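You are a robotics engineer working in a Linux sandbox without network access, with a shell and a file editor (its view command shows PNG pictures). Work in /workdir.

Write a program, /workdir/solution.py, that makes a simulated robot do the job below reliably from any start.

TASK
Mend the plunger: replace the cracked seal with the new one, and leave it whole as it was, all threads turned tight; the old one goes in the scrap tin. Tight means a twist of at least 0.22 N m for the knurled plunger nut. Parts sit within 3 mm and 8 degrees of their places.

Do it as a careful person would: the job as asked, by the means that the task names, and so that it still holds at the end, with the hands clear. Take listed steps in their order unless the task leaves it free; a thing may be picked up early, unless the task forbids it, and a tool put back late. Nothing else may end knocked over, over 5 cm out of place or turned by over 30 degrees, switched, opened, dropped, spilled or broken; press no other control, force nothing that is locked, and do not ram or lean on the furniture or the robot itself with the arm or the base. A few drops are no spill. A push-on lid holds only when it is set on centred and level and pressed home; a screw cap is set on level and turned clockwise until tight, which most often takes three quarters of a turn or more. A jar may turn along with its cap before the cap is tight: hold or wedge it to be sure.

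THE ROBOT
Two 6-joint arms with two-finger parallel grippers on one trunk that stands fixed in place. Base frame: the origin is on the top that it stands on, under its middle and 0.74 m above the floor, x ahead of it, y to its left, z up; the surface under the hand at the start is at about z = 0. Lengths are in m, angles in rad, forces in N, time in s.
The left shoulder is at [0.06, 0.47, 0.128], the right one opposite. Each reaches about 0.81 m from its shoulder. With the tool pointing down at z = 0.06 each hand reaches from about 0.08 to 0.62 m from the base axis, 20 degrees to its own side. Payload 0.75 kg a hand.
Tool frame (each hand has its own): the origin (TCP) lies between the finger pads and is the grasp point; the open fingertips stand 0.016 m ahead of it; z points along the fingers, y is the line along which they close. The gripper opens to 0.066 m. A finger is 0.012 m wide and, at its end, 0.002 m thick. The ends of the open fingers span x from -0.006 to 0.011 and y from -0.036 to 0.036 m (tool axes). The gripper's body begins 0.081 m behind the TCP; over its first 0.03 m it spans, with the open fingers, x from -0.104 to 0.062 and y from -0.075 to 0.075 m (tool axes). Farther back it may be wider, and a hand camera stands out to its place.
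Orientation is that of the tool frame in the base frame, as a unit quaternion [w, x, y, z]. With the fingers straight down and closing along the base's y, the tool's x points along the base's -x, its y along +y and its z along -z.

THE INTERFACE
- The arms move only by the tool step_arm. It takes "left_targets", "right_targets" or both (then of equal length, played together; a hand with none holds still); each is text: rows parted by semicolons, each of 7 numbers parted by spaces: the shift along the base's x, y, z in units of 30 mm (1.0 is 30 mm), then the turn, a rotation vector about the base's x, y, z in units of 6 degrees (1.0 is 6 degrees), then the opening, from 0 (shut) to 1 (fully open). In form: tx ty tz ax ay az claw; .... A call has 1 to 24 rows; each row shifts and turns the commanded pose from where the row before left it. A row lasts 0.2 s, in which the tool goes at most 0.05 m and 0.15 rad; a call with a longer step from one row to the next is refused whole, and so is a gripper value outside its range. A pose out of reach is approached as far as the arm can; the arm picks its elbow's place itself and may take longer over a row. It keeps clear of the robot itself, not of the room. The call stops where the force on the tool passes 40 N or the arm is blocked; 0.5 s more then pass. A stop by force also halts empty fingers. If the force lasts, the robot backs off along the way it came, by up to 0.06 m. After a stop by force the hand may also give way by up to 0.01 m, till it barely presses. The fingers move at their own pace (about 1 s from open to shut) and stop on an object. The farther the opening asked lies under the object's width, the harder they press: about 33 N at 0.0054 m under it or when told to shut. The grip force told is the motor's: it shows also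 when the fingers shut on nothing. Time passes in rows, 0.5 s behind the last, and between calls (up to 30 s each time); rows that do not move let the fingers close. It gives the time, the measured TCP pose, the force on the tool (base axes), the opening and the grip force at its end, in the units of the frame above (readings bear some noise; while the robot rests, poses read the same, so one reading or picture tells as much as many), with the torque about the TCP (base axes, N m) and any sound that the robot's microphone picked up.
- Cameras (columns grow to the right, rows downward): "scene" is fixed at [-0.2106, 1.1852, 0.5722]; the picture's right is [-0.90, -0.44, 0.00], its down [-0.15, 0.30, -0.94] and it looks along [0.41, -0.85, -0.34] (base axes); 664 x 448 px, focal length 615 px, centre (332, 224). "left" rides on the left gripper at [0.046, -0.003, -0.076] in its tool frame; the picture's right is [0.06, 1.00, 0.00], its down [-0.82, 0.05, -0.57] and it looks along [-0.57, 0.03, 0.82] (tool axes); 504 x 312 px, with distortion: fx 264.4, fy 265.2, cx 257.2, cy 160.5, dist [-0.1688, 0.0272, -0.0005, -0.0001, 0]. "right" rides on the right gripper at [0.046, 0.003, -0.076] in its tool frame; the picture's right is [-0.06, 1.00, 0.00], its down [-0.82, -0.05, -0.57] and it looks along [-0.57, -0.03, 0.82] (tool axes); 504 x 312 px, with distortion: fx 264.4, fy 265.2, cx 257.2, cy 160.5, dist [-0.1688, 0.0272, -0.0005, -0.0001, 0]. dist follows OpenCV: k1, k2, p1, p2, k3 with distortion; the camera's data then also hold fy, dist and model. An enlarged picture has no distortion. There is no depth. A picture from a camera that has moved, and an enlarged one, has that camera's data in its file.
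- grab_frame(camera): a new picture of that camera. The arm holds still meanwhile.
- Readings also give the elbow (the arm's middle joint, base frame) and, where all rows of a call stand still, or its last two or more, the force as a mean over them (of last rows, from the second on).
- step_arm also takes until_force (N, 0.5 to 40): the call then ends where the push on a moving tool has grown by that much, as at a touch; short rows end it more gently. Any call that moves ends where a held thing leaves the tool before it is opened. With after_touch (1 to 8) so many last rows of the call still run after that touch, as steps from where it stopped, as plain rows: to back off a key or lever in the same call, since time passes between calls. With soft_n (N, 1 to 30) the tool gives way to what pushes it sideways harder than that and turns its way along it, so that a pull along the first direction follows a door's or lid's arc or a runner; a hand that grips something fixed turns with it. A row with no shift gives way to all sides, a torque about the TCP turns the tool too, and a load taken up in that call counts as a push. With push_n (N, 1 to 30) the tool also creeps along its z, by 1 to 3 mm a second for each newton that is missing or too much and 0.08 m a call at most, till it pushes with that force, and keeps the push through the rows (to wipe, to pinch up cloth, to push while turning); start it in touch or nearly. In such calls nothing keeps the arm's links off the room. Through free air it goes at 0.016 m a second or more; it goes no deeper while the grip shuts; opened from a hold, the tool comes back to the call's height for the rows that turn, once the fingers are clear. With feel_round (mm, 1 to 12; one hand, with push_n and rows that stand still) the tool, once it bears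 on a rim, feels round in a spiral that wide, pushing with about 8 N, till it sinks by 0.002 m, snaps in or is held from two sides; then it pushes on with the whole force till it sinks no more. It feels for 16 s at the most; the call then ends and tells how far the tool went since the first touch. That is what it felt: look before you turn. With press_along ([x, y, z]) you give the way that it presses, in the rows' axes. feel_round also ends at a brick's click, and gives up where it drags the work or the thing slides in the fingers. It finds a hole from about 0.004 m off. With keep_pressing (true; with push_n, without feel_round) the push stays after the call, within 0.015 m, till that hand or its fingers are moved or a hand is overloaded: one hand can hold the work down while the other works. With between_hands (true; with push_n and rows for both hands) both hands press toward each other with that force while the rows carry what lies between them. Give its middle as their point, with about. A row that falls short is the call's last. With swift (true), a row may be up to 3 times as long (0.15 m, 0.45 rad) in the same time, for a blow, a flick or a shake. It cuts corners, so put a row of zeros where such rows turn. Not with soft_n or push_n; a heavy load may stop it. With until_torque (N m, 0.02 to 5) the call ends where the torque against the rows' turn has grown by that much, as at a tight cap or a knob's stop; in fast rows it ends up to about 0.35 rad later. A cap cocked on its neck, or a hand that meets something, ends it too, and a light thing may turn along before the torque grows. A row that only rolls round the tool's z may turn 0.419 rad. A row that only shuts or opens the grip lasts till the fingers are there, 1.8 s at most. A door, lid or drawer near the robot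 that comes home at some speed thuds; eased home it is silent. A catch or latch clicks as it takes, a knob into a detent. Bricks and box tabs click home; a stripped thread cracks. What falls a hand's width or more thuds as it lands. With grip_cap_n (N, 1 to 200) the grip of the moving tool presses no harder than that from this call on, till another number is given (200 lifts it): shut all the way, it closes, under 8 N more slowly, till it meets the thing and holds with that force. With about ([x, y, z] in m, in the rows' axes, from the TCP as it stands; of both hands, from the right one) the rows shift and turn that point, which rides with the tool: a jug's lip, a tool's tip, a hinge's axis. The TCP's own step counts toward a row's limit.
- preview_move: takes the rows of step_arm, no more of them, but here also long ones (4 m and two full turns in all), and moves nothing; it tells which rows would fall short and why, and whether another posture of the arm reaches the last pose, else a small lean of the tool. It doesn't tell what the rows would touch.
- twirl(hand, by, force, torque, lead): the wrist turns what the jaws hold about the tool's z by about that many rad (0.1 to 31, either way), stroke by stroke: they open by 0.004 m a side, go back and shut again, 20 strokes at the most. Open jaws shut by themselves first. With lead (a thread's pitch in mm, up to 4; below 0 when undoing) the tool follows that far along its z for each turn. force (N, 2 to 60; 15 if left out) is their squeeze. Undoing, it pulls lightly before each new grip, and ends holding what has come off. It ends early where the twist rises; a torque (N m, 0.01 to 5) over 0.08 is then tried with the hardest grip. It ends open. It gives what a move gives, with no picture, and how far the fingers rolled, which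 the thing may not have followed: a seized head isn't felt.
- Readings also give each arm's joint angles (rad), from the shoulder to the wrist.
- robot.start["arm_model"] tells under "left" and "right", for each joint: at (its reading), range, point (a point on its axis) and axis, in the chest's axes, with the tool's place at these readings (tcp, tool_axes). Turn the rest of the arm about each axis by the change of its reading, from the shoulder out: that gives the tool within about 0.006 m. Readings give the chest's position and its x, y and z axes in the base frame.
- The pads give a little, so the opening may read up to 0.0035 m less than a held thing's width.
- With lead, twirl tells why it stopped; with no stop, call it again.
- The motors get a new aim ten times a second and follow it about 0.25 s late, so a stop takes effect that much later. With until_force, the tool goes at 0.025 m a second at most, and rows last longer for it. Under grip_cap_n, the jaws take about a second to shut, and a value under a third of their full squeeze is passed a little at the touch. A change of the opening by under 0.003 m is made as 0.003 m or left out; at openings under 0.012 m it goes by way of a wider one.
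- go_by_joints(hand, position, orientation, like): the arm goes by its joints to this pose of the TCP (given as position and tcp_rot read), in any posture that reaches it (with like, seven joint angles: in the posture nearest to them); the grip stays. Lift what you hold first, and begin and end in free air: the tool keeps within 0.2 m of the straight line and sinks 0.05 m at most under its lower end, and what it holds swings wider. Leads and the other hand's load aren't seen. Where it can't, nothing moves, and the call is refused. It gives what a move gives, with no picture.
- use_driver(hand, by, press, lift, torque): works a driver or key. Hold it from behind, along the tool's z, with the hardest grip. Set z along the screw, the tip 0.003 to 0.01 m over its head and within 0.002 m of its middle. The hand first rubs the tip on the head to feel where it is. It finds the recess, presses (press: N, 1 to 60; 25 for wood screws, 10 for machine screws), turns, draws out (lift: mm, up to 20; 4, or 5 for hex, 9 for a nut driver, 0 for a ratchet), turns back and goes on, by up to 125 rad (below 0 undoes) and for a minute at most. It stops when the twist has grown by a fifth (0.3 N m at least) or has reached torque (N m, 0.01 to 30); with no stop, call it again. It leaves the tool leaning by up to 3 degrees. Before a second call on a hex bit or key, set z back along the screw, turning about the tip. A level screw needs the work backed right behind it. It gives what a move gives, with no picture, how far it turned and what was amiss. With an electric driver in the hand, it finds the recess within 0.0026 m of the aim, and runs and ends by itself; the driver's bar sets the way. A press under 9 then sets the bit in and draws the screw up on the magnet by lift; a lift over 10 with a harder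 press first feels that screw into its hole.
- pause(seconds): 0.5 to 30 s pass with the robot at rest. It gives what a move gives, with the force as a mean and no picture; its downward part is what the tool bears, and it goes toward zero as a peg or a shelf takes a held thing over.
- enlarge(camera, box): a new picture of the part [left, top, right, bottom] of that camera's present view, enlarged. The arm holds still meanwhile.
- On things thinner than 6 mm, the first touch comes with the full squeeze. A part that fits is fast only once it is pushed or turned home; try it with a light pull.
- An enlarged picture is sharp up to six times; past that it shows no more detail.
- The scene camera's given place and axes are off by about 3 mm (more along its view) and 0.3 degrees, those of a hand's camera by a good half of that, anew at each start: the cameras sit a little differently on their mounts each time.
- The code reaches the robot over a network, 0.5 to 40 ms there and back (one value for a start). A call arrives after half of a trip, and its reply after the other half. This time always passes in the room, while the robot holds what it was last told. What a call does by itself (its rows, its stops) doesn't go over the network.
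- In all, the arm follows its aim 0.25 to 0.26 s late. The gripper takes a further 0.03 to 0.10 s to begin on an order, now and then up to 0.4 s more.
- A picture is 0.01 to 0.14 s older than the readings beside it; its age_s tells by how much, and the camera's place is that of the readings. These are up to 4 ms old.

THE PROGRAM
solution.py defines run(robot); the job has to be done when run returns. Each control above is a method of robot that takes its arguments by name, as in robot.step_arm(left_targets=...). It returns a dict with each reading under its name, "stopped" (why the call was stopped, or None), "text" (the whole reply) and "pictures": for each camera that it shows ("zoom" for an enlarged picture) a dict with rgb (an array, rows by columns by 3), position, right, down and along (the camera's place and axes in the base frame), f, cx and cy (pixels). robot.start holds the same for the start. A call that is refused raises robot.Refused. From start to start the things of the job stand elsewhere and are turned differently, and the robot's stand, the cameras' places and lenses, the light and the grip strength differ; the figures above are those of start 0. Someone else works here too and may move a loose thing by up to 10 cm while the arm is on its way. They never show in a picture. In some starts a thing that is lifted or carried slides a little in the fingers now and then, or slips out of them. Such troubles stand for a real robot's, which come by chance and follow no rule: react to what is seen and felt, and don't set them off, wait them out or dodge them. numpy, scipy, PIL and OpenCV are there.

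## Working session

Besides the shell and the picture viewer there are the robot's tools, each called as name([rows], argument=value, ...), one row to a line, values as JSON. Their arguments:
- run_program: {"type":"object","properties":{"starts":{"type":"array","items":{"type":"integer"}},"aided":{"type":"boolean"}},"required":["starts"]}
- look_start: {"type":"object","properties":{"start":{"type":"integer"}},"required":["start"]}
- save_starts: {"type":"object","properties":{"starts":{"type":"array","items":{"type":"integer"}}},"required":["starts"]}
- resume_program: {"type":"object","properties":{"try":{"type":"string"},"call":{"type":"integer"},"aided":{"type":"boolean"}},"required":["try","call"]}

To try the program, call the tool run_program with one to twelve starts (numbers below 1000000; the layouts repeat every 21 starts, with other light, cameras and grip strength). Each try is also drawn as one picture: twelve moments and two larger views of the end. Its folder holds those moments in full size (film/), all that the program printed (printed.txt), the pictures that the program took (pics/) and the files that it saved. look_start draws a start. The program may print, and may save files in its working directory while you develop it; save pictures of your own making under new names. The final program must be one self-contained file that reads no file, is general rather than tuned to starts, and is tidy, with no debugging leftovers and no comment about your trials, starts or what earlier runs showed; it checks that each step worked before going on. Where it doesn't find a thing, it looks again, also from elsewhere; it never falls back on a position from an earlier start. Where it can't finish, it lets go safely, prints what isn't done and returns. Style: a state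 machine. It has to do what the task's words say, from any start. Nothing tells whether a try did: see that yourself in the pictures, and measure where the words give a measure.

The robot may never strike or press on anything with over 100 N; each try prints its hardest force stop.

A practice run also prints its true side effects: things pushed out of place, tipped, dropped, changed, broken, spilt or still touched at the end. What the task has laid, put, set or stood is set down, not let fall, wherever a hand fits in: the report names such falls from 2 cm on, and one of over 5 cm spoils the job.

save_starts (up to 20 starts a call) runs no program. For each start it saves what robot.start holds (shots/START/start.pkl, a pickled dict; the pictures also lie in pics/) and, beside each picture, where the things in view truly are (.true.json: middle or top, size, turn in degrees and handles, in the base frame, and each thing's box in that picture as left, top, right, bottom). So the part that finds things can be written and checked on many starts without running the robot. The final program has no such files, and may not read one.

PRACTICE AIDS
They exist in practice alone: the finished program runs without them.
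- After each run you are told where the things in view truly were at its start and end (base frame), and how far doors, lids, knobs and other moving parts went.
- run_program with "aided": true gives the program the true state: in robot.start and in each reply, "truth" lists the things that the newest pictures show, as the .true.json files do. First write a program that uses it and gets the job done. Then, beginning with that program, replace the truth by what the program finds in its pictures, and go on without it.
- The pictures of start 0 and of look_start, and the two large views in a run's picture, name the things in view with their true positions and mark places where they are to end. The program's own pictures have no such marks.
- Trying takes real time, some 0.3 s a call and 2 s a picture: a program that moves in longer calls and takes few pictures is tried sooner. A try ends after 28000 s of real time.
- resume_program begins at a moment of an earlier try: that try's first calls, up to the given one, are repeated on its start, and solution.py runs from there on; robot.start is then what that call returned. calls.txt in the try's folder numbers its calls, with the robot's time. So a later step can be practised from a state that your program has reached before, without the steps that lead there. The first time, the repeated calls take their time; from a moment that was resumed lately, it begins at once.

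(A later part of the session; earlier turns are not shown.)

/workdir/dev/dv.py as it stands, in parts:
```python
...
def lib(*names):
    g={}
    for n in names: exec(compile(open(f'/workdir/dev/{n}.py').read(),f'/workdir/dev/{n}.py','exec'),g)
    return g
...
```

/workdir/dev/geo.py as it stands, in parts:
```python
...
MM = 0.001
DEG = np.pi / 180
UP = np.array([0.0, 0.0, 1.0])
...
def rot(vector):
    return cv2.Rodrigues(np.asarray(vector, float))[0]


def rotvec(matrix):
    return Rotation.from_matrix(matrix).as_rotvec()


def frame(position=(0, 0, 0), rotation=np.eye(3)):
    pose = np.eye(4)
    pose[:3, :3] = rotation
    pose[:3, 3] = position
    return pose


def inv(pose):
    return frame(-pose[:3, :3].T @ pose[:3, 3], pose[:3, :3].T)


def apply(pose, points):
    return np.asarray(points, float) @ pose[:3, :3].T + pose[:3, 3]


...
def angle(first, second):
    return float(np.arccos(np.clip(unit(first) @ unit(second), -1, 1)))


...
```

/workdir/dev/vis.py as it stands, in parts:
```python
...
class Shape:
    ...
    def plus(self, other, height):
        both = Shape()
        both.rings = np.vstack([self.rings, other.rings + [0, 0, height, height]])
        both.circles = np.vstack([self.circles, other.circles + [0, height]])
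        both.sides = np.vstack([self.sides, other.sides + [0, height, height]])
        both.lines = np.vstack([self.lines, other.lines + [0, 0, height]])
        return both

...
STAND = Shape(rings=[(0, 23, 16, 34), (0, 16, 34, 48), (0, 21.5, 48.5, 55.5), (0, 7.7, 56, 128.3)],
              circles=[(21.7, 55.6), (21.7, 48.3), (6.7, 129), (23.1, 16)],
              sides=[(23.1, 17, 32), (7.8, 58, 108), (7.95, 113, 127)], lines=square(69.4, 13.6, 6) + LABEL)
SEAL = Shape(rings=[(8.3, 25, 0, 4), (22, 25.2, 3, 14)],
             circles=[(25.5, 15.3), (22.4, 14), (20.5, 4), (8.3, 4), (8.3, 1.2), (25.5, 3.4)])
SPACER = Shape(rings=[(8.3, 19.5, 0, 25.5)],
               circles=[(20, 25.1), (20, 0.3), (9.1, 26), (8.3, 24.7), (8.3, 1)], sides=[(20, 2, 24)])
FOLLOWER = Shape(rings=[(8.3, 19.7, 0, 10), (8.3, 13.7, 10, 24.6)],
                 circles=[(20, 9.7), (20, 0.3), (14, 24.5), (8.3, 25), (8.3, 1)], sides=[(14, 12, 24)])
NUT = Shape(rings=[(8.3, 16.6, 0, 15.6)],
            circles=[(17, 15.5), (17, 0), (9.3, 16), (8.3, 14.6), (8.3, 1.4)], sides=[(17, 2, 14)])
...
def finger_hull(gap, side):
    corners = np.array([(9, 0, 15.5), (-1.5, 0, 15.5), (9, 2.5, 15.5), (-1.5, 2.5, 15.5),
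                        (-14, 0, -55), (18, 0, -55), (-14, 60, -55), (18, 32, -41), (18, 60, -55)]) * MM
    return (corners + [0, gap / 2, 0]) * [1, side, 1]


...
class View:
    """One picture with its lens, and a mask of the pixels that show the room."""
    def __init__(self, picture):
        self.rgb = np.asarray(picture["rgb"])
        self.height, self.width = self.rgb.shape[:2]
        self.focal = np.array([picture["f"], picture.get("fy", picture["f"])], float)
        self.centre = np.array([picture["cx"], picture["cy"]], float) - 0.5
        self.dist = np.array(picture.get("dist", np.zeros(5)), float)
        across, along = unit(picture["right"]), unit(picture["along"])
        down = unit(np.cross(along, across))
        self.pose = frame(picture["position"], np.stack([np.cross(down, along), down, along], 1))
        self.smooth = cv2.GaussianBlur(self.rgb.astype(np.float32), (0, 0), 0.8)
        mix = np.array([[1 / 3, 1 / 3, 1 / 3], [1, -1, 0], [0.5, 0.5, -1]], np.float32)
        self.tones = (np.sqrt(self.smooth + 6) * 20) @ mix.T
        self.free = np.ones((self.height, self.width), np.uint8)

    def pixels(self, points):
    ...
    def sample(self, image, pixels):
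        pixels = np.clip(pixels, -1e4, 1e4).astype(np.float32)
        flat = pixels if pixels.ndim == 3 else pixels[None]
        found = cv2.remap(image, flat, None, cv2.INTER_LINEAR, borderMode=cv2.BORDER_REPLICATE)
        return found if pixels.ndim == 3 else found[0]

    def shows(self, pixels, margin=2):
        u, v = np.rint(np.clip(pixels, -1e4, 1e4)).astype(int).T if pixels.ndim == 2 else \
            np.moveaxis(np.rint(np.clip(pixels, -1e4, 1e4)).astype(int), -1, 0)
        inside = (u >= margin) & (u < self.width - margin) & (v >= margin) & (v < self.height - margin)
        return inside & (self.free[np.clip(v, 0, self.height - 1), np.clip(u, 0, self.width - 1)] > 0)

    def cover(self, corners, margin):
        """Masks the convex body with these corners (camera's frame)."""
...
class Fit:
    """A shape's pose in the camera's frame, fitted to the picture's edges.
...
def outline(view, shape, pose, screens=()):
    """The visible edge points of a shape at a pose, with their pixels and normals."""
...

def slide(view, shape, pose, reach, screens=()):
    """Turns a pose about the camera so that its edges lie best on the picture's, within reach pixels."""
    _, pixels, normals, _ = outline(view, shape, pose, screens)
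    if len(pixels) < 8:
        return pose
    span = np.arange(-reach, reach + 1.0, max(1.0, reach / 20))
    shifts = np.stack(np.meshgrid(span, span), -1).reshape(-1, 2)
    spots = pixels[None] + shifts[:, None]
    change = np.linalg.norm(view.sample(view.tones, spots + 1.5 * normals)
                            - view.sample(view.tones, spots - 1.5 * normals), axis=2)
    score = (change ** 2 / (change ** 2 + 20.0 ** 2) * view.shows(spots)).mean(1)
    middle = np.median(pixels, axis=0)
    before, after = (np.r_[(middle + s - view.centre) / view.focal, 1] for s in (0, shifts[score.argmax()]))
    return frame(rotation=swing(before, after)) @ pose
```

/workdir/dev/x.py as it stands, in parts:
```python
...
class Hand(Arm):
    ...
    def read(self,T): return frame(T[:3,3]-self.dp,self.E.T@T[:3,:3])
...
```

run_program(starts=[13,8], aided=true)

```text
start 13: the program ran to its end; ended at 63 s after 74 calls; force stops 0; side effects: none; picture: runs/011_start13/film.png
truly, at the start (base frame, m): plunger stand middle [0.38, 0.04, 0.065], turned -76.0 degrees; seal middle [0.31, 0.233, 0.017], turned 32.0 degrees; brass spacer middle [0.38, 0.04, 0.073], turned -76.0 degrees; seal middle [0.38, 0.04, 0.094], turned -76.0 degrees; brass follower middle [0.38, 0.04, 0.102], turned -76.0 degrees; knurled plunger nut middle [0.38, 0.04, 0.123], turned -76.0 degrees; cracked seal middle [0.38, 0.04, 0.064], turned -76.0 degrees; scrap tin top [0.398, -0.151, 0.004], turned -95.0 degrees; scrap tin middle [0.398, -0.151, 0.018], turned -95.0 degrees; plunger parts board middle [0.333, 0.34, 0.008], turned -90.0 degrees; plunger leaflet middle [0.612, 0.082, 0.133], turned -90.0 degrees
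truly, at the end (base frame, m): plunger stand middle [0.387, 0.037, 0.065], turned -80.0 degrees; seal middle [0.31, 0.233, 0.017], turned 32.0 degrees; brass spacer middle [0.387, 0.037, 0.073], turned -82.0 degrees; seal middle [0.387, 0.037, 0.094], turned -83.0 degrees; brass follower middle [0.387, 0.037, 0.102], turned -85.0 degrees; knurled plunger nut middle [0.387, 0.037, 0.123], turned -94.0 degrees; cracked seal middle [0.387, 0.037, 0.064], turned -81.0 degrees; scrap tin top [0.398, -0.151, 0.004], turned -95.0 degrees; plunger leaflet middle [0.612, 0.082, 0.133], turned -90.0 degrees; scrap tin middle [0.398, -0.151, 0.018], turned -95.0 degrees; plunger parts board middle [0.333, 0.34, 0.008], turned -90.0 degrees; brown shorts middle [0.311, -0.532, 0.032], its own corners (two of the hem, then the upper outer ends) [[0.268, -0.493, 0.001], [0.288, -0.6, 0.001], [0.316, -0.611, 0.023], [0.225, -0.5, 0.001]], the middle of its top edge [0.324, -0.612, 0.051], 21% lying open
  to [330.  40. 200.] [-0.3 -0.3  0.7] 
  sight dp [-7.2 -4.5  2. ] E [-3.6  1.4  0.4] 0.88 728
  to [380.  40. 160.] [1.4 0.3 1.6] -> [ 0.   0.5 -0.5] [ 0.2  0.1 -0. ] True 5 
  sight dp [-5.9 -3.3  0.9] E [-3.9  1.3  0.1] 0.9 554
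  to [380.  40. 128.] [-1.5 -0.6 -4.3] -> [ 0.4 -0.2  0.9] [-0.2  0.   0. ] True 7 
grip 32.9 0.0321
undo 0.000/9/-0.13 0.002/17/-0.20 0.013/16/-0.21 0.028/11/-0.17 0.063/16/-0.16 0.109/10/-0.08 0.145/14/-0.12 0.189/10/-0.11 0.226/13/-0.11 0.266/13/-0.13 0.418/11/-0.08 0.569/10/-0.05 0.714/15/-0.05 0.866/13/-0.06 1.018/11/-0.08
1.039/-10/0.00
stop -0.087/-1/-0.31 stopped in row 13 (left hand): the torque grew by the amount asked; the commanded pose is now the measured one ['stopped in row 13 (left hand): the torque grew by the amount asked; the commanded pose is now the measured one'] [379.4  40.4 126.7] 33.6
-0.078/-10/-0.23 [379.4  40.4 126.7]
-0.075/-13/-0.21 [379.4  40.4 126.7]
-0.073/-15/-0.15 [379.4  40.4 126.7]
tight -0.075/-53/0.33 -0.115/-53/0.31 -0.151/-57/0.46 -0.188/-60/0.48 -0.225/-63/0.58 -0.261/-67/0.59 -0.314/-54/0.42 -0.342/-66/0.55 -0.390/-58/0.49 -0.431/-57/0.41 -0.483/-45/0.28 -0.513/-55/0.33 -0.548/-60/0.40 -0.584/-64/0.46 -0.623/-65/0.52 -0.656/-72/0.56 -0.698/-70/0.62 -0.733/-75/0.71 -0.783/-65/0.54 -0.825/-63/0.52 -0.856/-72/0.65 -0.919/-49/0.28 -0.952/-56/0.30 -0.991/-57/0.35 -1.033/-55/0.40 -1.066/-62/0.50 -1.104/-64/0.50 -1.150/-58/0.40 -1.188/-60/0.49 -1.221/-67/0.61
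er stand[0.387, 0.037, 0.065] y-80.0 t0 nger nut[0.387, 0.037, 0.123] y-94.0 t0
-1.254/-34/0.06
  to [380.  40. 160.] [0.9 0.  3.3] 
[  0.1 -19.9  15.6  -6.5  -9.8 -17.3]
  to [380.  40. 180.] [-1.3 -0.5 -1.2] 
[  1.  -13.8   5.2  -0.7  -0.2 -23.7]
picture pose [-0.1 -0.  -0.4] [0.3 0.  0.3] 0.019
picture pose [ 0.1 -0.1  0.3] [0.3 0.  0.2] 0.04

start 8: the program ran to its end; ended at 62 s after 74 calls; force stops 0; side effects: none; picture: runs/011_start8/film.png
truly, at the start (base frame, m): plunger stand middle [0.387, 0.137, 0.065], turned -89.0 degrees; seal middle [0.328, 0.451, 0.017], turned -153.0 degrees; brass spacer middle [0.387, 0.137, 0.073], turned -89.0 degrees; seal middle [0.387, 0.137, 0.094], turned -89.0 degrees; brass follower middle [0.387, 0.137, 0.102], turned -89.0 degrees; knurled plunger nut middle [0.387, 0.137, 0.123], turned -89.0 degrees; cracked seal middle [0.387, 0.137, 0.064], turned -89.0 degrees; scrap tin top [0.359, -0.071, 0.004], turned -111.0 degrees; scrap tin middle [0.359, -0.071, 0.018], turned -111.0 degrees; plunger parts board middle [0.331, 0.394, 0.008], turned -90.0 degrees; plunger leaflet middle [0.613, 0.124, 0.133], turned -91.0 degrees
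truly, at the end (base frame, m): plunger stand middle [0.389, 0.137, 0.065], turned -90.0 degrees; seal middle [0.328, 0.451, 0.017], turned -153.0 degrees; brass spacer middle [0.389, 0.137, 0.073], turned -92.0 degrees; seal middle [0.389, 0.137, 0.094], turned -94.0 degrees; brass follower middle [0.389, 0.137, 0.102], turned -95.0 degrees; knurled plunger nut middle [0.389, 0.137, 0.123], turned -103.0 degrees; cracked seal middle [0.389, 0.137, 0.064], turned -91.0 degrees; scrap tin top [0.359, -0.071, 0.004], turned -111.0 degrees; plunger leaflet middle [0.613, 0.124, 0.133], turned -91.0 degrees; scrap tin middle [0.359, -0.071, 0.018], turned -111.0 degrees; plunger parts board middle [0.331, 0.394, 0.008], turned -90.0 degrees; brown shorts middle [0.311, -0.482, 0.032], its own corners (two of the hem, then the upper outer ends) [[0.268, -0.443, 0.001], [0.288, -0.55, 0.001], [0.316, -0.561, 0.023], [0.225, -0.45, 0.001]], the middle of its top edge [0.324, -0.562, 0.051], 21% lying open
  to [337. 137. 200.] [ 1.4  0.1 -1.4] 
  sight dp [ 2.  10.   3.2] E [2.  3.3 2.2] 0.91 722
  to [387. 137. 160.] [-0.6  0.8  1.7] -> [ 0.5 -0.3  1.2] [-0.2 -0.8 -0.4] True 5 
  sight dp [ 2.3 10.   0.6] E [1.5 3.5 2.3] 0.9 596
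  to [387. 137. 128.] [-1.9  1.8 -0.9] -> [ 0.4 -0.6  1. ] [-0.5  0.1  0.3] True 7 
grip 33.1 0.033
undo 0.000/8/-0.10 0.004/14/-0.20 0.018/10/-0.18 0.025/13/-0.15 0.068/10/-0.17 0.108/10/-0.18 0.148/10/-0.12 0.183/15/-0.14 0.227/11/-0.09 0.269/9/-0.07 0.414/14/-0.08 0.569/9/-0.06 0.714/14/-0.06 0.869/9/-0.08 1.018/10/-0.07
1.042/-14/0.05
stop -0.056/-3/-0.26 stopped in row 12 (left hand): the torque grew by the amount asked; the commanded pose is now the measured one ['stopped in row 12 (left hand): the torque grew by the amount asked; the commanded pose is now the measured one'] [385.7 136.8 127. ] 32.7
-0.050/-9/-0.18 [385.6 136.8 127. ]
-0.047/-12/-0.12 [385.6 136.8 127. ]
-0.047/-12/-0.12 [385.6 136.8 127. ]
tight -0.054/-45/0.25 -0.098/-41/0.18 -0.138/-41/0.15 -0.180/-39/0.21 -0.225/-34/0.21 -0.260/-39/0.24 -0.290/-49/0.34 -0.323/-56/0.38 -0.359/-60/0.49 -0.398/-61/0.48 -0.436/-63/0.55 -0.473/-66/0.60 -0.516/-63/0.51 -0.557/-62/0.51 -0.597/-62/0.54 -0.635/-64/0.55 -0.693/-46/0.31 -0.735/-44/0.31 -0.764/-55/0.35 -0.799/-60/0.45 -0.831/-68/0.56 -0.867/-72/0.60 -0.902/-77/0.61 -0.942/-77/0.72 -1.005/-54/0.38 -1.044/-55/0.37 -1.070/-69/0.50 -1.129/-50/0.32 -1.164/-55/0.39 -1.208/-51/0.32
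er stand[0.389, 0.137, 0.065] y-90.0 t0 nger nut[0.389, 0.137, 0.123] y-103.0 t0
-1.225/-34/0.01
  to [387. 137. 160.] [ 0.8 -0.9  2.8] 
[  1.2 -14.5  11.9   0.6  -6.4 -18.5]
  to [387. 137. 180.] [ 1.1 -0.2  2.7] 
[  0.4 -12.1  -1.    0.6   4.3 -26.7]
picture pose [-0.  -0.5 -0.1] [0.3 0.1 0.3] 0.049
picture pose [-0.3 -0.4 -0.2] [0.3 0.1 0.2] 0.035
```

```bash
cd /workdir; python3 - <<'EOF'
s=open('dev/vis.py').read()
a=s.index('def slide(')
s=s[:a]+'''def slide(view, shape, pose, reach, screens=()):
    """Shifts a pose so that its edges lie best on the picture's, within reach (columns, rows)."""
    points, pixels, normals, _ = outline(view, shape, pose, screens)
    if len(pixels) < 8:
        return 0.0, pose
    spans = [np.arange(-int(far / 1.5), int(far / 1.5) + 1) * 1.5 for far in reach]
    shifts = np.stack(np.meshgrid(*spans), -1).reshape(-1, 2)
    some = slice(None, None, 1 + len(pixels) // 250)
    spots, normals = pixels[None, some] + shifts[:, None], normals[some]
    change = np.linalg.norm(view.sample(view.tones, spots + 1.5 * normals)
                            - view.sample(view.tones, spots - 1.5 * normals), axis=2)
    scores = (change ** 2 / (change ** 2 + 20.0 ** 2) * view.shows(spots)).mean(1)
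    depth = np.median(apply(pose, points)[:, 2])
    return scores.max(), frame(np.r_[shifts[scores.argmax()] / view.focal * depth, 0]) @ pose


def best_fit(view, shape, poses, spread, reach, pivot=(0, 0, 0), screens=()):
    """The best fit that starts from one of these poses, each slid by up to reach (angles)."""
    slid = [slide(view, shape, pose, np.asarray(reach) * view.focal, screens) for pose in poses]
    slid.sort(key=lambda found: -found[0])
    fits = [Fit(view, shape, pose, spread, wide * view.focal[0], pivot, screens)
            for _, pose in slid[:3] for wide in (0.012, 0.028)]
    return max(fits, key=lambda fit: fit.support)
'''
s=s.replace('''        self.free = np.ones((self.height, self.width), np.uint8)
''','''        self.hues = np.log((self.smooth[..., [0, 2]] + 4) / (self.smooth[..., [1]] + 4))
        self.free = np.ones((self.height, self.width), np.uint8)
        self.eye = self.pose
''')
s=s.replace('''        u, v = np.rint(np.clip(pixels, -1e4, 1e4)).astype(int).T if pixels.ndim == 2 else \\
            np.moveaxis(np.rint(np.clip(pixels, -1e4, 1e4)).astype(int), -1, 0)
''','''        u, v = np.moveaxis(np.rint(np.clip(pixels, -1e4, 1e4)).astype(int), -1, 0)
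''')
open('dev/vis.py','w').write(s)
EOF
cat > dev/find.py <<'EOF'


# ---------------------------------------------------------------- finding things on the table

HUES = {"grey": (0.0, 0.04), "table": (-0.09, -0.24), "wood": (0.25, -0.41),
        "orange": (0.47, -0.58), "red": (0.68, -0.22), "brass": (0.25, -0.95)}
TOP = np.array([[0.04, -0.40], [0.60, 0.72]])


def hue_names(hues):
    """The nearest named colour for each pair log(red / green), log(blue / green)."""
    gaps = ((hues[..., None, :] - np.array(list(HUES.values()), np.float32)) ** 2).sum(-1)
    return np.array(list(HUES))[gaps.argmin(-1)]


class Plan:
    """A picture laid flat on the level plane at height z."""

    def __init__(self, view, z, area, step):
        x, y = np.meshgrid(*(np.arange(low, high, step) for low, high in np.transpose(area)), indexing="ij")
        self.view, self.points = view, np.stack([x, y, np.full(x.shape, z)], -1)
        local = apply(inv(view.eye), self.points)
        self.pixels = view.pixels(local)
        self.seen = view.shows(self.pixels) & (local[..., 2] > 0.5 * np.linalg.norm(local, axis=-1))

    def colours(self):
        return hue_names(self.view.sample(self.view.hues, self.pixels))

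    def brightness(self):
        return self.view.sample(self.view.smooth, self.pixels).mean(-1)

    def grain(self):
        """The edges' directions as complex numbers of twice their angle, up to 1 long."""
        tones = self.view.sample(self.view.tones, self.pixels)
        slope = cv2.Sobel(tones, -1, 0, 1) / 4 + 1j * cv2.Sobel(tones, -1, 1, 0) / 4
        inside = cv2.erode(self.seen.astype(np.uint8), np.ones((3, 3)))
        return (slope ** 2).sum(-1) / ((np.abs(slope) ** 2).sum(-1) + 12.0 ** 2) * inside


def correlate(image, kernel):
    return cv2.filter2D(image.astype(np.float32), -1, kernel.astype(np.float32), borderType=cv2.BORDER_CONSTANT)


def disc(radius, step):
    """A square of offsets round a middle, as complex numbers."""
    span = np.arange(-int(radius / step), int(radius / step) + 1) * step
    return span[:, None] + 1j * span[None]


def find_square(view, colour, half, z):
    """How well (0 to 1) a square of this colour shows in the picture, and its pose."""
    step = 3 * MM
    plan = Plan(view, z, TOP, step)
    colours, brightness = plan.colours(), plan.brightness()
    alike, table = colours == colour, plan.seen & (colours == "table")
    if colour == "grey" and table.any():
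        alike &= brightness < 1.6 * np.median(brightness[table])
    votes, best = np.where(alike, 1.0, -1.0) * plan.seen, (0.0, np.eye(4))
    for yaw in np.arange(0, 90, 4) * DEG:
        offsets = disc(1.5 * (half + 0.02), step) * np.exp(-1j * yaw)
        out = np.maximum(np.abs(offsets.real), np.abs(offsets.imag)) - half
        inner, outer = (out < 0) & (out > -0.03), (out > 0) & (out < 0.02)
        scores = correlate(votes + 0.6 * plan.seen, inner / inner.sum() - 0.7 * outer / outer.sum()) / 1.88
        at = np.unravel_index(scores.argmax(), scores.shape)
        if scores[at] > best[0]:
            best = float(scores[at]), frame(plan.points[at] * [1, 1, 0], rot(UP * yaw))
    return best


def find_rings(view, shape, ground, area, step, count):
    """The places on a level ground where a round shape's circles show best, with their scores."""
    scores = 0
    for radius, z in shape.circles:
        plan = Plan(view, ground + z, area, step)
        offsets = disc(radius + 3 * step, step)
        ring = np.exp(-0.5 * ((np.abs(offsets) - radius) / (0.7 * step)) ** 2)
        kernel, grain = ring / ring.sum() * np.exp(2j * np.angle(offsets)), plan.grain()
        scores = scores + correlate(grain.real, kernel.real) + correlate(grain.imag, kernel.imag)
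    scores, found = scores / len(shape.circles), []
    for _ in range(count):
        at = np.unravel_index(scores.argmax(), scores.shape)
        found.append((float(scores[at]), np.r_[plan.points[at][:2], ground]))
        scores[np.linalg.norm(plan.points - plan.points[at], axis=-1) < 0.02] = -1
    return found


class Table:
    """Where the table has been seen to be bare."""

    STEP = 4 * MM

    def __init__(self):
        self.bare = None

    def note(self, view):
        plan = Plan(view, 0.0, TOP, self.STEP)
        if self.bare is None:
            self.bare, self.points = np.zeros(plan.seen.shape, bool), plan.points
        self.bare[plan.seen] = (plan.colours() == "table")[plan.seen]

    def room(self, taken):
        """Each place's distance from the nearest thing; taken lists more of them (middle, radius)."""
        bare = cv2.medianBlur(self.bare.astype(np.uint8), 3)
        room = cv2.distanceTransform(np.pad(bare, 1), cv2.DIST_L2, 5)[1:-1, 1:-1] * self.STEP
        for middle, radius in taken:
            room = np.minimum(room, np.linalg.norm(self.points[..., :2] - middle[:2], axis=-1) - radius)
        return room
EOF
cat > /tmp/det.py <<'EOF'
import sys,glob,time; sys.path.insert(0,'/workdir/dev')
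from dv import *
G=lib('geo','vis','find','arm'); globals().update(G)
np.set_printoptions(precision=1)
def stack(n):
    s=STAND
    for sh,z in [(SEAL,.056),(SPACER,.06),(SEAL,.086),(FOLLOWER,.09),(NUT,.115)][:n]: s=s.plus(sh,z)
    return s
def view(l):
    v=View(l['pic'])
    for sd in (-1,1): v.cover(apply(l['mount'],finger_hull(l['gap'],sd)),2*v.focal[0]/264)
    v.eye=l['pose']@inv(l['mount'])
    return v
if __name__=='__main__':
  for k in [7,13,17,4,10,15,8,20]:
    d=f'/workdir/runs/010_start{k}/'; L={l['tag']:l for l in pickle.load(open(d+'log.pkl','rb'))}; S=pickle.load(open(d+'start.pkl','rb'))
    t=[t for t in S['truth'] if t['name']=='plunger stand'][0]; W=frame([*t['centre'][:2],0],rot(UP*t['yaw']*DEG)); out=[]
    for tag in ('over','far','r_over','board'):
        v=view(L[tag]); t0=time.time(); sc,P=find_square(v,'grey',.07,.014)
        f=best_fit(v,stack(5),[inv(v.eye)@P@frame(rotation=rot(UP*a*np.pi/2)) for a in range(4)],[.02,.02,.01,.06,.06,.1],(.03,.03),pivot=(0,0,.03))
        T=W@inv(f.pose)@L[tag]['mount']; E=rotvec(T[:3,:3]@L[tag]['pose'][:3,:3].T)/DEG
        out.append(f'{tag} {sc:.2f} {f.support:.2f} {f.count} E{E}')
    print(k,*out,sep=' | ')
    out=[]
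    tin=[t for t in S['truth'] if t['name']=='scrap tin' and 'centre' in t][0]
    for tag in ('r_over','r_tin','board'):
        sc,P=find_square(view(L[tag]),'red',.065,.02); out.append(f'{tag} {sc:.2f} {(P[:2,3]-tin["centre"][:2])*1000}')
    n=[t for t in S['truth'] if t['name']=='seal' and t['centre'][2]<.03][0]; N=np.array(n['centre'])
    for tag,area,step in (('board',TOP,.0015),('new',TOP,.0015),('newz',[N[:2]-.06,N[:2]+.06],.001)):
        if tag in L:
            t0=time.time(); R=find_rings(view(L[tag]),SEAL,.009,area,step,2); out.append(f'{tag} '+' '.join(f'{s:.2f}' for s,p in R)+f' {(R[0][1]-N)[:2]*1000} {time.time()-t0:.1f}s')
    print('    ',*out,sep=' | ')
EOF
python3 /tmp/det.py
```

```text
7 | over 0.65 0.91 777 E[2.8 2.7 1.7] | far 0.65 0.89 769 E[2.4 3.2 1.7] | r_over 0.54 0.49 475 E[-0.2 -5.  24.4] | board 0.16 0.84 50 E[ -0.1   0.1 -71.7]
     | r_over 0.83 [-4. 10.] | r_tin 0.81 [2. 4.] | board 0.06 [  8. 271.] | board 0.53 0.17 [34.  -8.5] 0.3s | new 0.68 0.18 [5.5 0.5] 0.3s | newz 0.70 0.20 [6. 1.] 0.0s
13 | over 0.69 0.93 778 E[-2.8  2.4  0.5] | far 0.70 0.93 764 E[-3.3  2.2  0.4] | r_over 0.69 0.93 738 E[-0.9  0.1  0.6] | board 0.33 0.42 776 E[-3.8  2.2 15.6]
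     | r_over 0.74 [17.  6.] | r_tin 0.79 [11.  3.] | board 0.06 [-43. 324.] | board 0.30 0.19 [ 4.5 25.5] 0.3s | new 0.75 0.19 [ 6.  10.5] 0.3s | newz 0.73 0.11 [ 6. 10.] 0.0s
17 | over 0.65 0.89 779 E[-1.9 -4.5  0.1] | far 0.63 0.87 773 E[-1.3 -4.7 -0.3] | r_over 0.37 0.88 187 E[-0.1  3.1 -0.7] | board 0.16 1.00 42 E[-0.1 -0.2 90.3]
     | r_over 0.65 [49.  8.] | r_tin 0.76 [13.  2.] | board 0.06 [-32. 257.] | board 0.62 0.16 [-29.5   3.5] 0.3s | new 0.72 0.18 [-8.5 -1. ] 0.3s | newz 0.74 0.17 [-9. -2.] 0.0s
4 | over 0.70 0.94 781 E[-0.1  3.5 -0.7] | far 0.66 0.91 763 E[-0.7  3.7 -0.7] | r_over 0.53 0.83 681 E[1.1 0.6 3.4] | board 0.18 0.41 766 E[-4.9  2.1 -8.6]
     | r_over 0.74 [ 20. -13.] | r_tin 0.80 [ 8. -7.] | board 0.06 [ 14. 656.] | board 0.55 0.18 [24. 12.] 0.3s | new 0.74 0.15 [3. 3.] 0.3s | newz 0.71 0.07 [3. 4.] 0.0s
10 | over 0.80 0.90 780 E[-1.8  0.5  1.9] | far 0.74 0.88 767 E[-1.8  0.   1.8] | r_over 0.58 0.49 574 E[ -2.2  -3.1 -78.7] | board 0.16 0.47 353 E[ 0.  -2.4 18.7]
     | r_over 0.84 [-38.  11.] | r_tin 0.88 [-11.   5.] | board 0.06 [-32. 605.] | board 0.62 0.14 [-6. 12.] 0.3s | new 0.70 0.16 [0.  7.5] 0.3s | newz 0.75 0.10 [1. 7.] 0.0s
15 | over 0.74 0.91 779 E[ 1.7 -3.1  3. ] | far 0.73 0.90 770 E[ 1.8 -3.1  2.4] | r_over 0.45 0.37 450 E[  1.6   0.7 -45.4] | board 0.32 0.41 692 E[   0.7    6.7 -104.7]
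     | r_over 0.85 [18. -3.] | r_tin 0.85 [ 9. -6.] | board 0.06 [-66. 231.] | board 0.56 0.17 [-16.  -16.5] 0.3s | new 0.72 0.18 [-4.  -4.5] 0.3s | newz 0.76 0.14 [-4. -5.] 0.0s
8 | over 0.73 0.92 777 E[2.9 1.9 2. ] | far 0.68 0.90 768 E[2.3 2.7 2.3] | r_over 0.45 0.56 428 E[ -0.5  -3.  -86. ] | board 0.17 0.39 780 E[-2.1  0.9 16.6]
     | r_over 0.78 [23. 16.] | r_tin 0.76 [8. 7.] | board 0.06 [  8. 229.] | board 0.60 0.14 [ 19.5 -14. ] 0.3s | new 0.72 0.10 [ 6.  -0.5] 0.3s | newz 0.70 0.09 [6. 0.] 0.0s
20 | over 0.70 0.92 779 E[ 0.1  1.5 -1.8] | far 0.70 0.92 771 E[-0.3  1.5 -1.7] | r_over 0.55 0.42 534 E[ -3.5  -0.5 -20.2] | board 0.36 0.99 80 E[ 0.1  1.9 -1.9]
     | r_over 0.81 [11. 14.] | r_tin 0.81 [8. 2.] | board 0.25 [17. 29.] | board 0.20 0.19 [  90.5 -127.5] 0.3s | new 0.71 0.17 [0.5 3. ] 0.3s | newz 0.69 0.11 [1. 3.] 0.0s
```

```bash
cd /workdir/dev; ls; cat build.sh; wc -l *.py; cat geo.py arm.py
```

```text
arm.py
dv.py
exp1.py
exp2.py
exp3.py
exp4.py
exp5.py
exp6.py
exp7.py
exp8.py
find.py
geo.py
h.py
hand.py
job.py
vis.py
x.py
  158 arm.py
   36 dv.py
   48 exp1.py
   26 exp2.py
   18 exp3.py
   19 exp4.py
   42 exp5.py
   34 exp6.py
   25 exp7.py
   27 exp8.py
  107 find.py
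   51 geo.py
  105 h.py
  134 hand.py
  551 job.py
  259 vis.py
   50 x.py
 1690 total
import cv2
import numpy as np
from scipy.spatial.transform import Rotation

MM = 0.001
DEG = np.pi / 180
UP = np.array([0.0, 0.0, 1.0])


# ---------------------------------------------------------------- frames

def rot(vector):
    return cv2.Rodrigues(np.asarray(vector, float))[0]


def rotvec(matrix):
    return Rotation.from_matrix(matrix).as_rotvec()


def frame(position=(0, 0, 0), rotation=np.eye(3)):
    pose = np.eye(4)
    pose[:3, :3] = rotation
    pose[:3, 3] = position
    return pose


def inv(pose):
    return frame(-pose[:3, :3].T @ pose[:3, 3], pose[:3, :3].T)


def apply(pose, points):
    return np.asarray(points, float) @ pose[:3, :3].T + pose[:3, 3]


def unit(vector):
    vector = np.asarray(vector, float)
    return vector / (np.linalg.norm(vector, axis=-1, keepdims=True) + 1e-12)


def swing(start, end):
    """The shortest rotation that takes one direction to another."""
    axis = np.cross(unit(start), unit(end))
    return rot(unit(axis) * np.arctan2(np.linalg.norm(axis), unit(start) @ unit(end)))


def angle(first, second):
    return float(np.arccos(np.clip(unit(first) @ unit(second), -1, 1)))


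def fingers_down(yaw=0.0):
    return rot(UP * yaw) @ np.diag([-1.0, 1.0, -1.0])


# ---------------------------------------------------------------- one arm

class Setback(Exception):
    """A step did not work: the job takes stock and tries again."""


class Arm:
    """Moves one arm by its readings, and leads each joint across the dead band of its friction."""

    JOINTS = [0, 1, 3, 4, 5, 6]
    SLACK = np.array([0.8, 1.5, 1.5, 1.5, 1.5, 4.0]) * 0.001

    def __init__(self, robot, name):
        self.robot, self.name = robot, name
        start, model = robot.start, robot.start["arm_model"][name]
        chest = frame(start["chest position"], np.array(start["chest axes"]).T)
        self.home = np.array(model["at"])[self.JOINTS]
        self.limits = np.array(model["range"])[self.JOINTS]
        self.axes = unit(np.array(model["axis"])[self.JOINTS] @ chest[:3, :3].T)
        self.points = apply(chest, np.array(model["point"])[self.JOINTS])
        tool = Rotation.from_matrix(np.array(model["tool_axes"]).T).as_matrix()
        self.home_pose = chest @ frame(model["tcp"], tool)
        self.note(start)
        self.trim = np.zeros(6)
        self.aim = self.q + self.sag(self.q)
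        self.opening = 1.0

    def note(self, reply):
        self.reply = reply
        self.q = np.array(reply[self.name + "_joint angles"])[self.JOINTS]
        self.pose = frame(reply[self.name + "_position"], self.forward(self.q)[0][:3, :3])
        self.gap = reply[self.name + "_finger_gap"]

    def forward(self, q):
        """The tool's pose and the Jacobian at these joint angles."""
        pose, axes, points = np.eye(4), [], []
        for axis, point, change in zip(self.axes, self.points, q - self.home):
            axes.append(pose[:3, :3] @ axis)
            points.append(apply(pose, point))
            turn = rot(axis * change)
            pose = pose @ frame(point - turn @ point, turn)
        pose = pose @ self.home_pose
        return pose, np.hstack([np.cross(axes, pose[:3, 3] - np.array(points)), axes]).T

    def solve(self, pose, q):
        """The joint angles near q for a pose."""
        for _ in range(30):
            now, jacobian = self.forward(q)
            miss = np.r_[pose[:3, 3] - now[:3, 3], rotvec(pose[:3, :3] @ now[:3, :3].T)]
            if np.abs(miss).max() < 1e-6:
                break
            step = np.linalg.solve(jacobian.T @ jacobian + 1e-5 * np.eye(6), jacobian.T @ miss)
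            q = np.clip(q + step / max(1, np.abs(step).max() / 0.3), *self.limits.T)
        return q

    def reach(self, position):
        return float(np.linalg.norm(np.asarray(position)[:2] - self.points[0, :2]))

    def sag(self, q):
        """How far the aim lies from a joint that friction does not hold either way."""
        return np.array([0, -51 * self.reach(self.forward(q)[0][:3, 3]), -8, 0, 0, 0]) * 0.001 + self.trim

    def band(self):
        """Half the dead band of each joint; the shoulder's grows with the reach."""
        return np.array([2.2, 38 * self.reach(self.pose[:3, 3]), 6, 4, 4.5, 3]) * 0.001

    def lead(self):
        return self.aim - self.q - self.sag(self.q)

    def send(self, aims, turn_most=0.145, **options):
        """Plays joint aims as rows."""
        rows, before = [], self.forward(self.aim)[0]
        for aim in aims:
            after = self.forward(aim)[0]
            shift, turn = after[:3, 3] - before[:3, 3], rotvec(after[:3, :3] @ before[:3, :3].T)
            count = int(max(np.linalg.norm(shift) / 0.048, np.linalg.norm(turn) / turn_most)) + 1
            row = np.r_[shift / 0.03 / count, turn / (6 * DEG) / count, self.opening]
            rows += [" ".join(f"{value:.5f}" for value in row)] * count
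            before = after
        for first in range(0, len(rows), 24):
            text = ";".join(rows[first:first + 24])
            self.note(self.robot.step_arm(**{self.name + "_targets": text}, **options))
            if self.reply["stopped"]:
                break
        self.aim = self.q.copy() if self.reply["stopped"] else np.array(aims[-1])
        if self.reply["stopped"] and "until_torque" not in options:
            raise Setback(self.reply["stopped"])
        return self.reply

    def jump(self, position):
        """Goes through free air to a place, fingers down; after that the aim is known exactly."""
        like = self.robot.start[self.name + "_joint angles"]
        self.note(self.robot.go_by_joints(hand=self.name, position=[float(value) for value in position],
                                          orientation=[0, 0, 1, 0], like=like))
        self.aim, self.trim = self.solve(frame(position, fingers_down()), self.q), np.zeros(6)

    def follow(self, path, free=True):
        """Drives the joints along a path. In free air, a lag beyond the dead band trims the aims."""
        band = self.band()
        resting, aims = self.q, []
        lead = np.clip(self.lead(), -band, band)
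        for q in path:
            driven = np.abs(q - resting) > self.SLACK
            lead = np.where(driven, np.sign(q - resting) * band, lead)
            resting = np.where(driven, q, resting)
            aims.append(resting + lead + self.sag(q))
        was = self.q
        self.send(aims)
        if free:
            lag = self.lead()
            excess = np.where(np.abs(self.q - was) > 0.01, lag - lead, lag - np.clip(lag, -band, band))
            self.trim = np.clip(self.trim + excess, -0.06, 0.06)

    def move(self, *goals, pace=0.035, free=True):
        """Goes straight from pose to pose, as the arm reads them, by pace m a row."""
        start, path = self.pose, [self.q]
        origin = self.forward(self.q)[0][:3, 3] - start[:3, 3]
        for goal in goals:
            shift, turn = goal[:3, 3] - start[:3, 3], rotvec(goal[:3, :3] @ start[:3, :3].T)
            count = int(max(np.linalg.norm(shift) / pace, np.linalg.norm(turn) / 0.12)) + 1
            for part in np.arange(1, count + 1) / count:
                pose = frame(origin + start[:3, 3] + shift * part, rot(turn * part) @ start[:3, :3])
                path.append(self.solve(pose, path[-1]))
            start = goal
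        self.follow(path[1:], free)

    def roll(self, angle, step=0.4, **options):
        """Turns only the wrist's last joint, to this angle."""
        turn = angle - self.aim[5]
        count = int(abs(turn) / step) + 1
        aims = [self.aim + np.eye(6)[5] * turn * part for part in np.arange(1, count + 1) / count]
        return self.send(aims, 0.41, **options)

    def miss(self, goal):
        return np.r_[goal[:3, 3] - self.pose[:3, 3], rotvec(goal[:3, :3] @ self.pose[:3, :3].T)]

    def settle(self, goal, across=0.7 * MM, height=1.2 * MM, tries=7):
        """Trims the pose in free air, mostly with the light joints, till it is that near the goal."""
        for attempt in range(tries + 1):
            miss = self.miss(goal)
            level = np.linalg.norm(miss[3:]) < 1.0 * DEG
            if np.hypot(*miss[:2]) < across and abs(miss[2]) < height and level:
                return True
            if attempt == tries:
                return False
            if np.linalg.norm(miss[:3]) > 6 * MM or not level:
                self.move(goal)
                continue
            ease = np.array([2, 10 if abs(miss[2]) > 0.8 * height else 0, 0, 10, 10, 10]) * 0.001
            scale = np.array([0.3 * MM, 0.3 * MM, 0.6 * MM, DEG, DEG, DEG])
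            slopes = self.forward(self.q)[1] * ease / scale[:, None]
            self.follow([self.q + ease * np.linalg.solve(slopes.T @ slopes + np.eye(6), slopes.T @ (miss / scale))])

    def grip(self, gap):
        self.opening = float(np.clip(gap / 0.066, 0, 1))
        self.send([self.aim])cat: build.sh: No such file or directory
```

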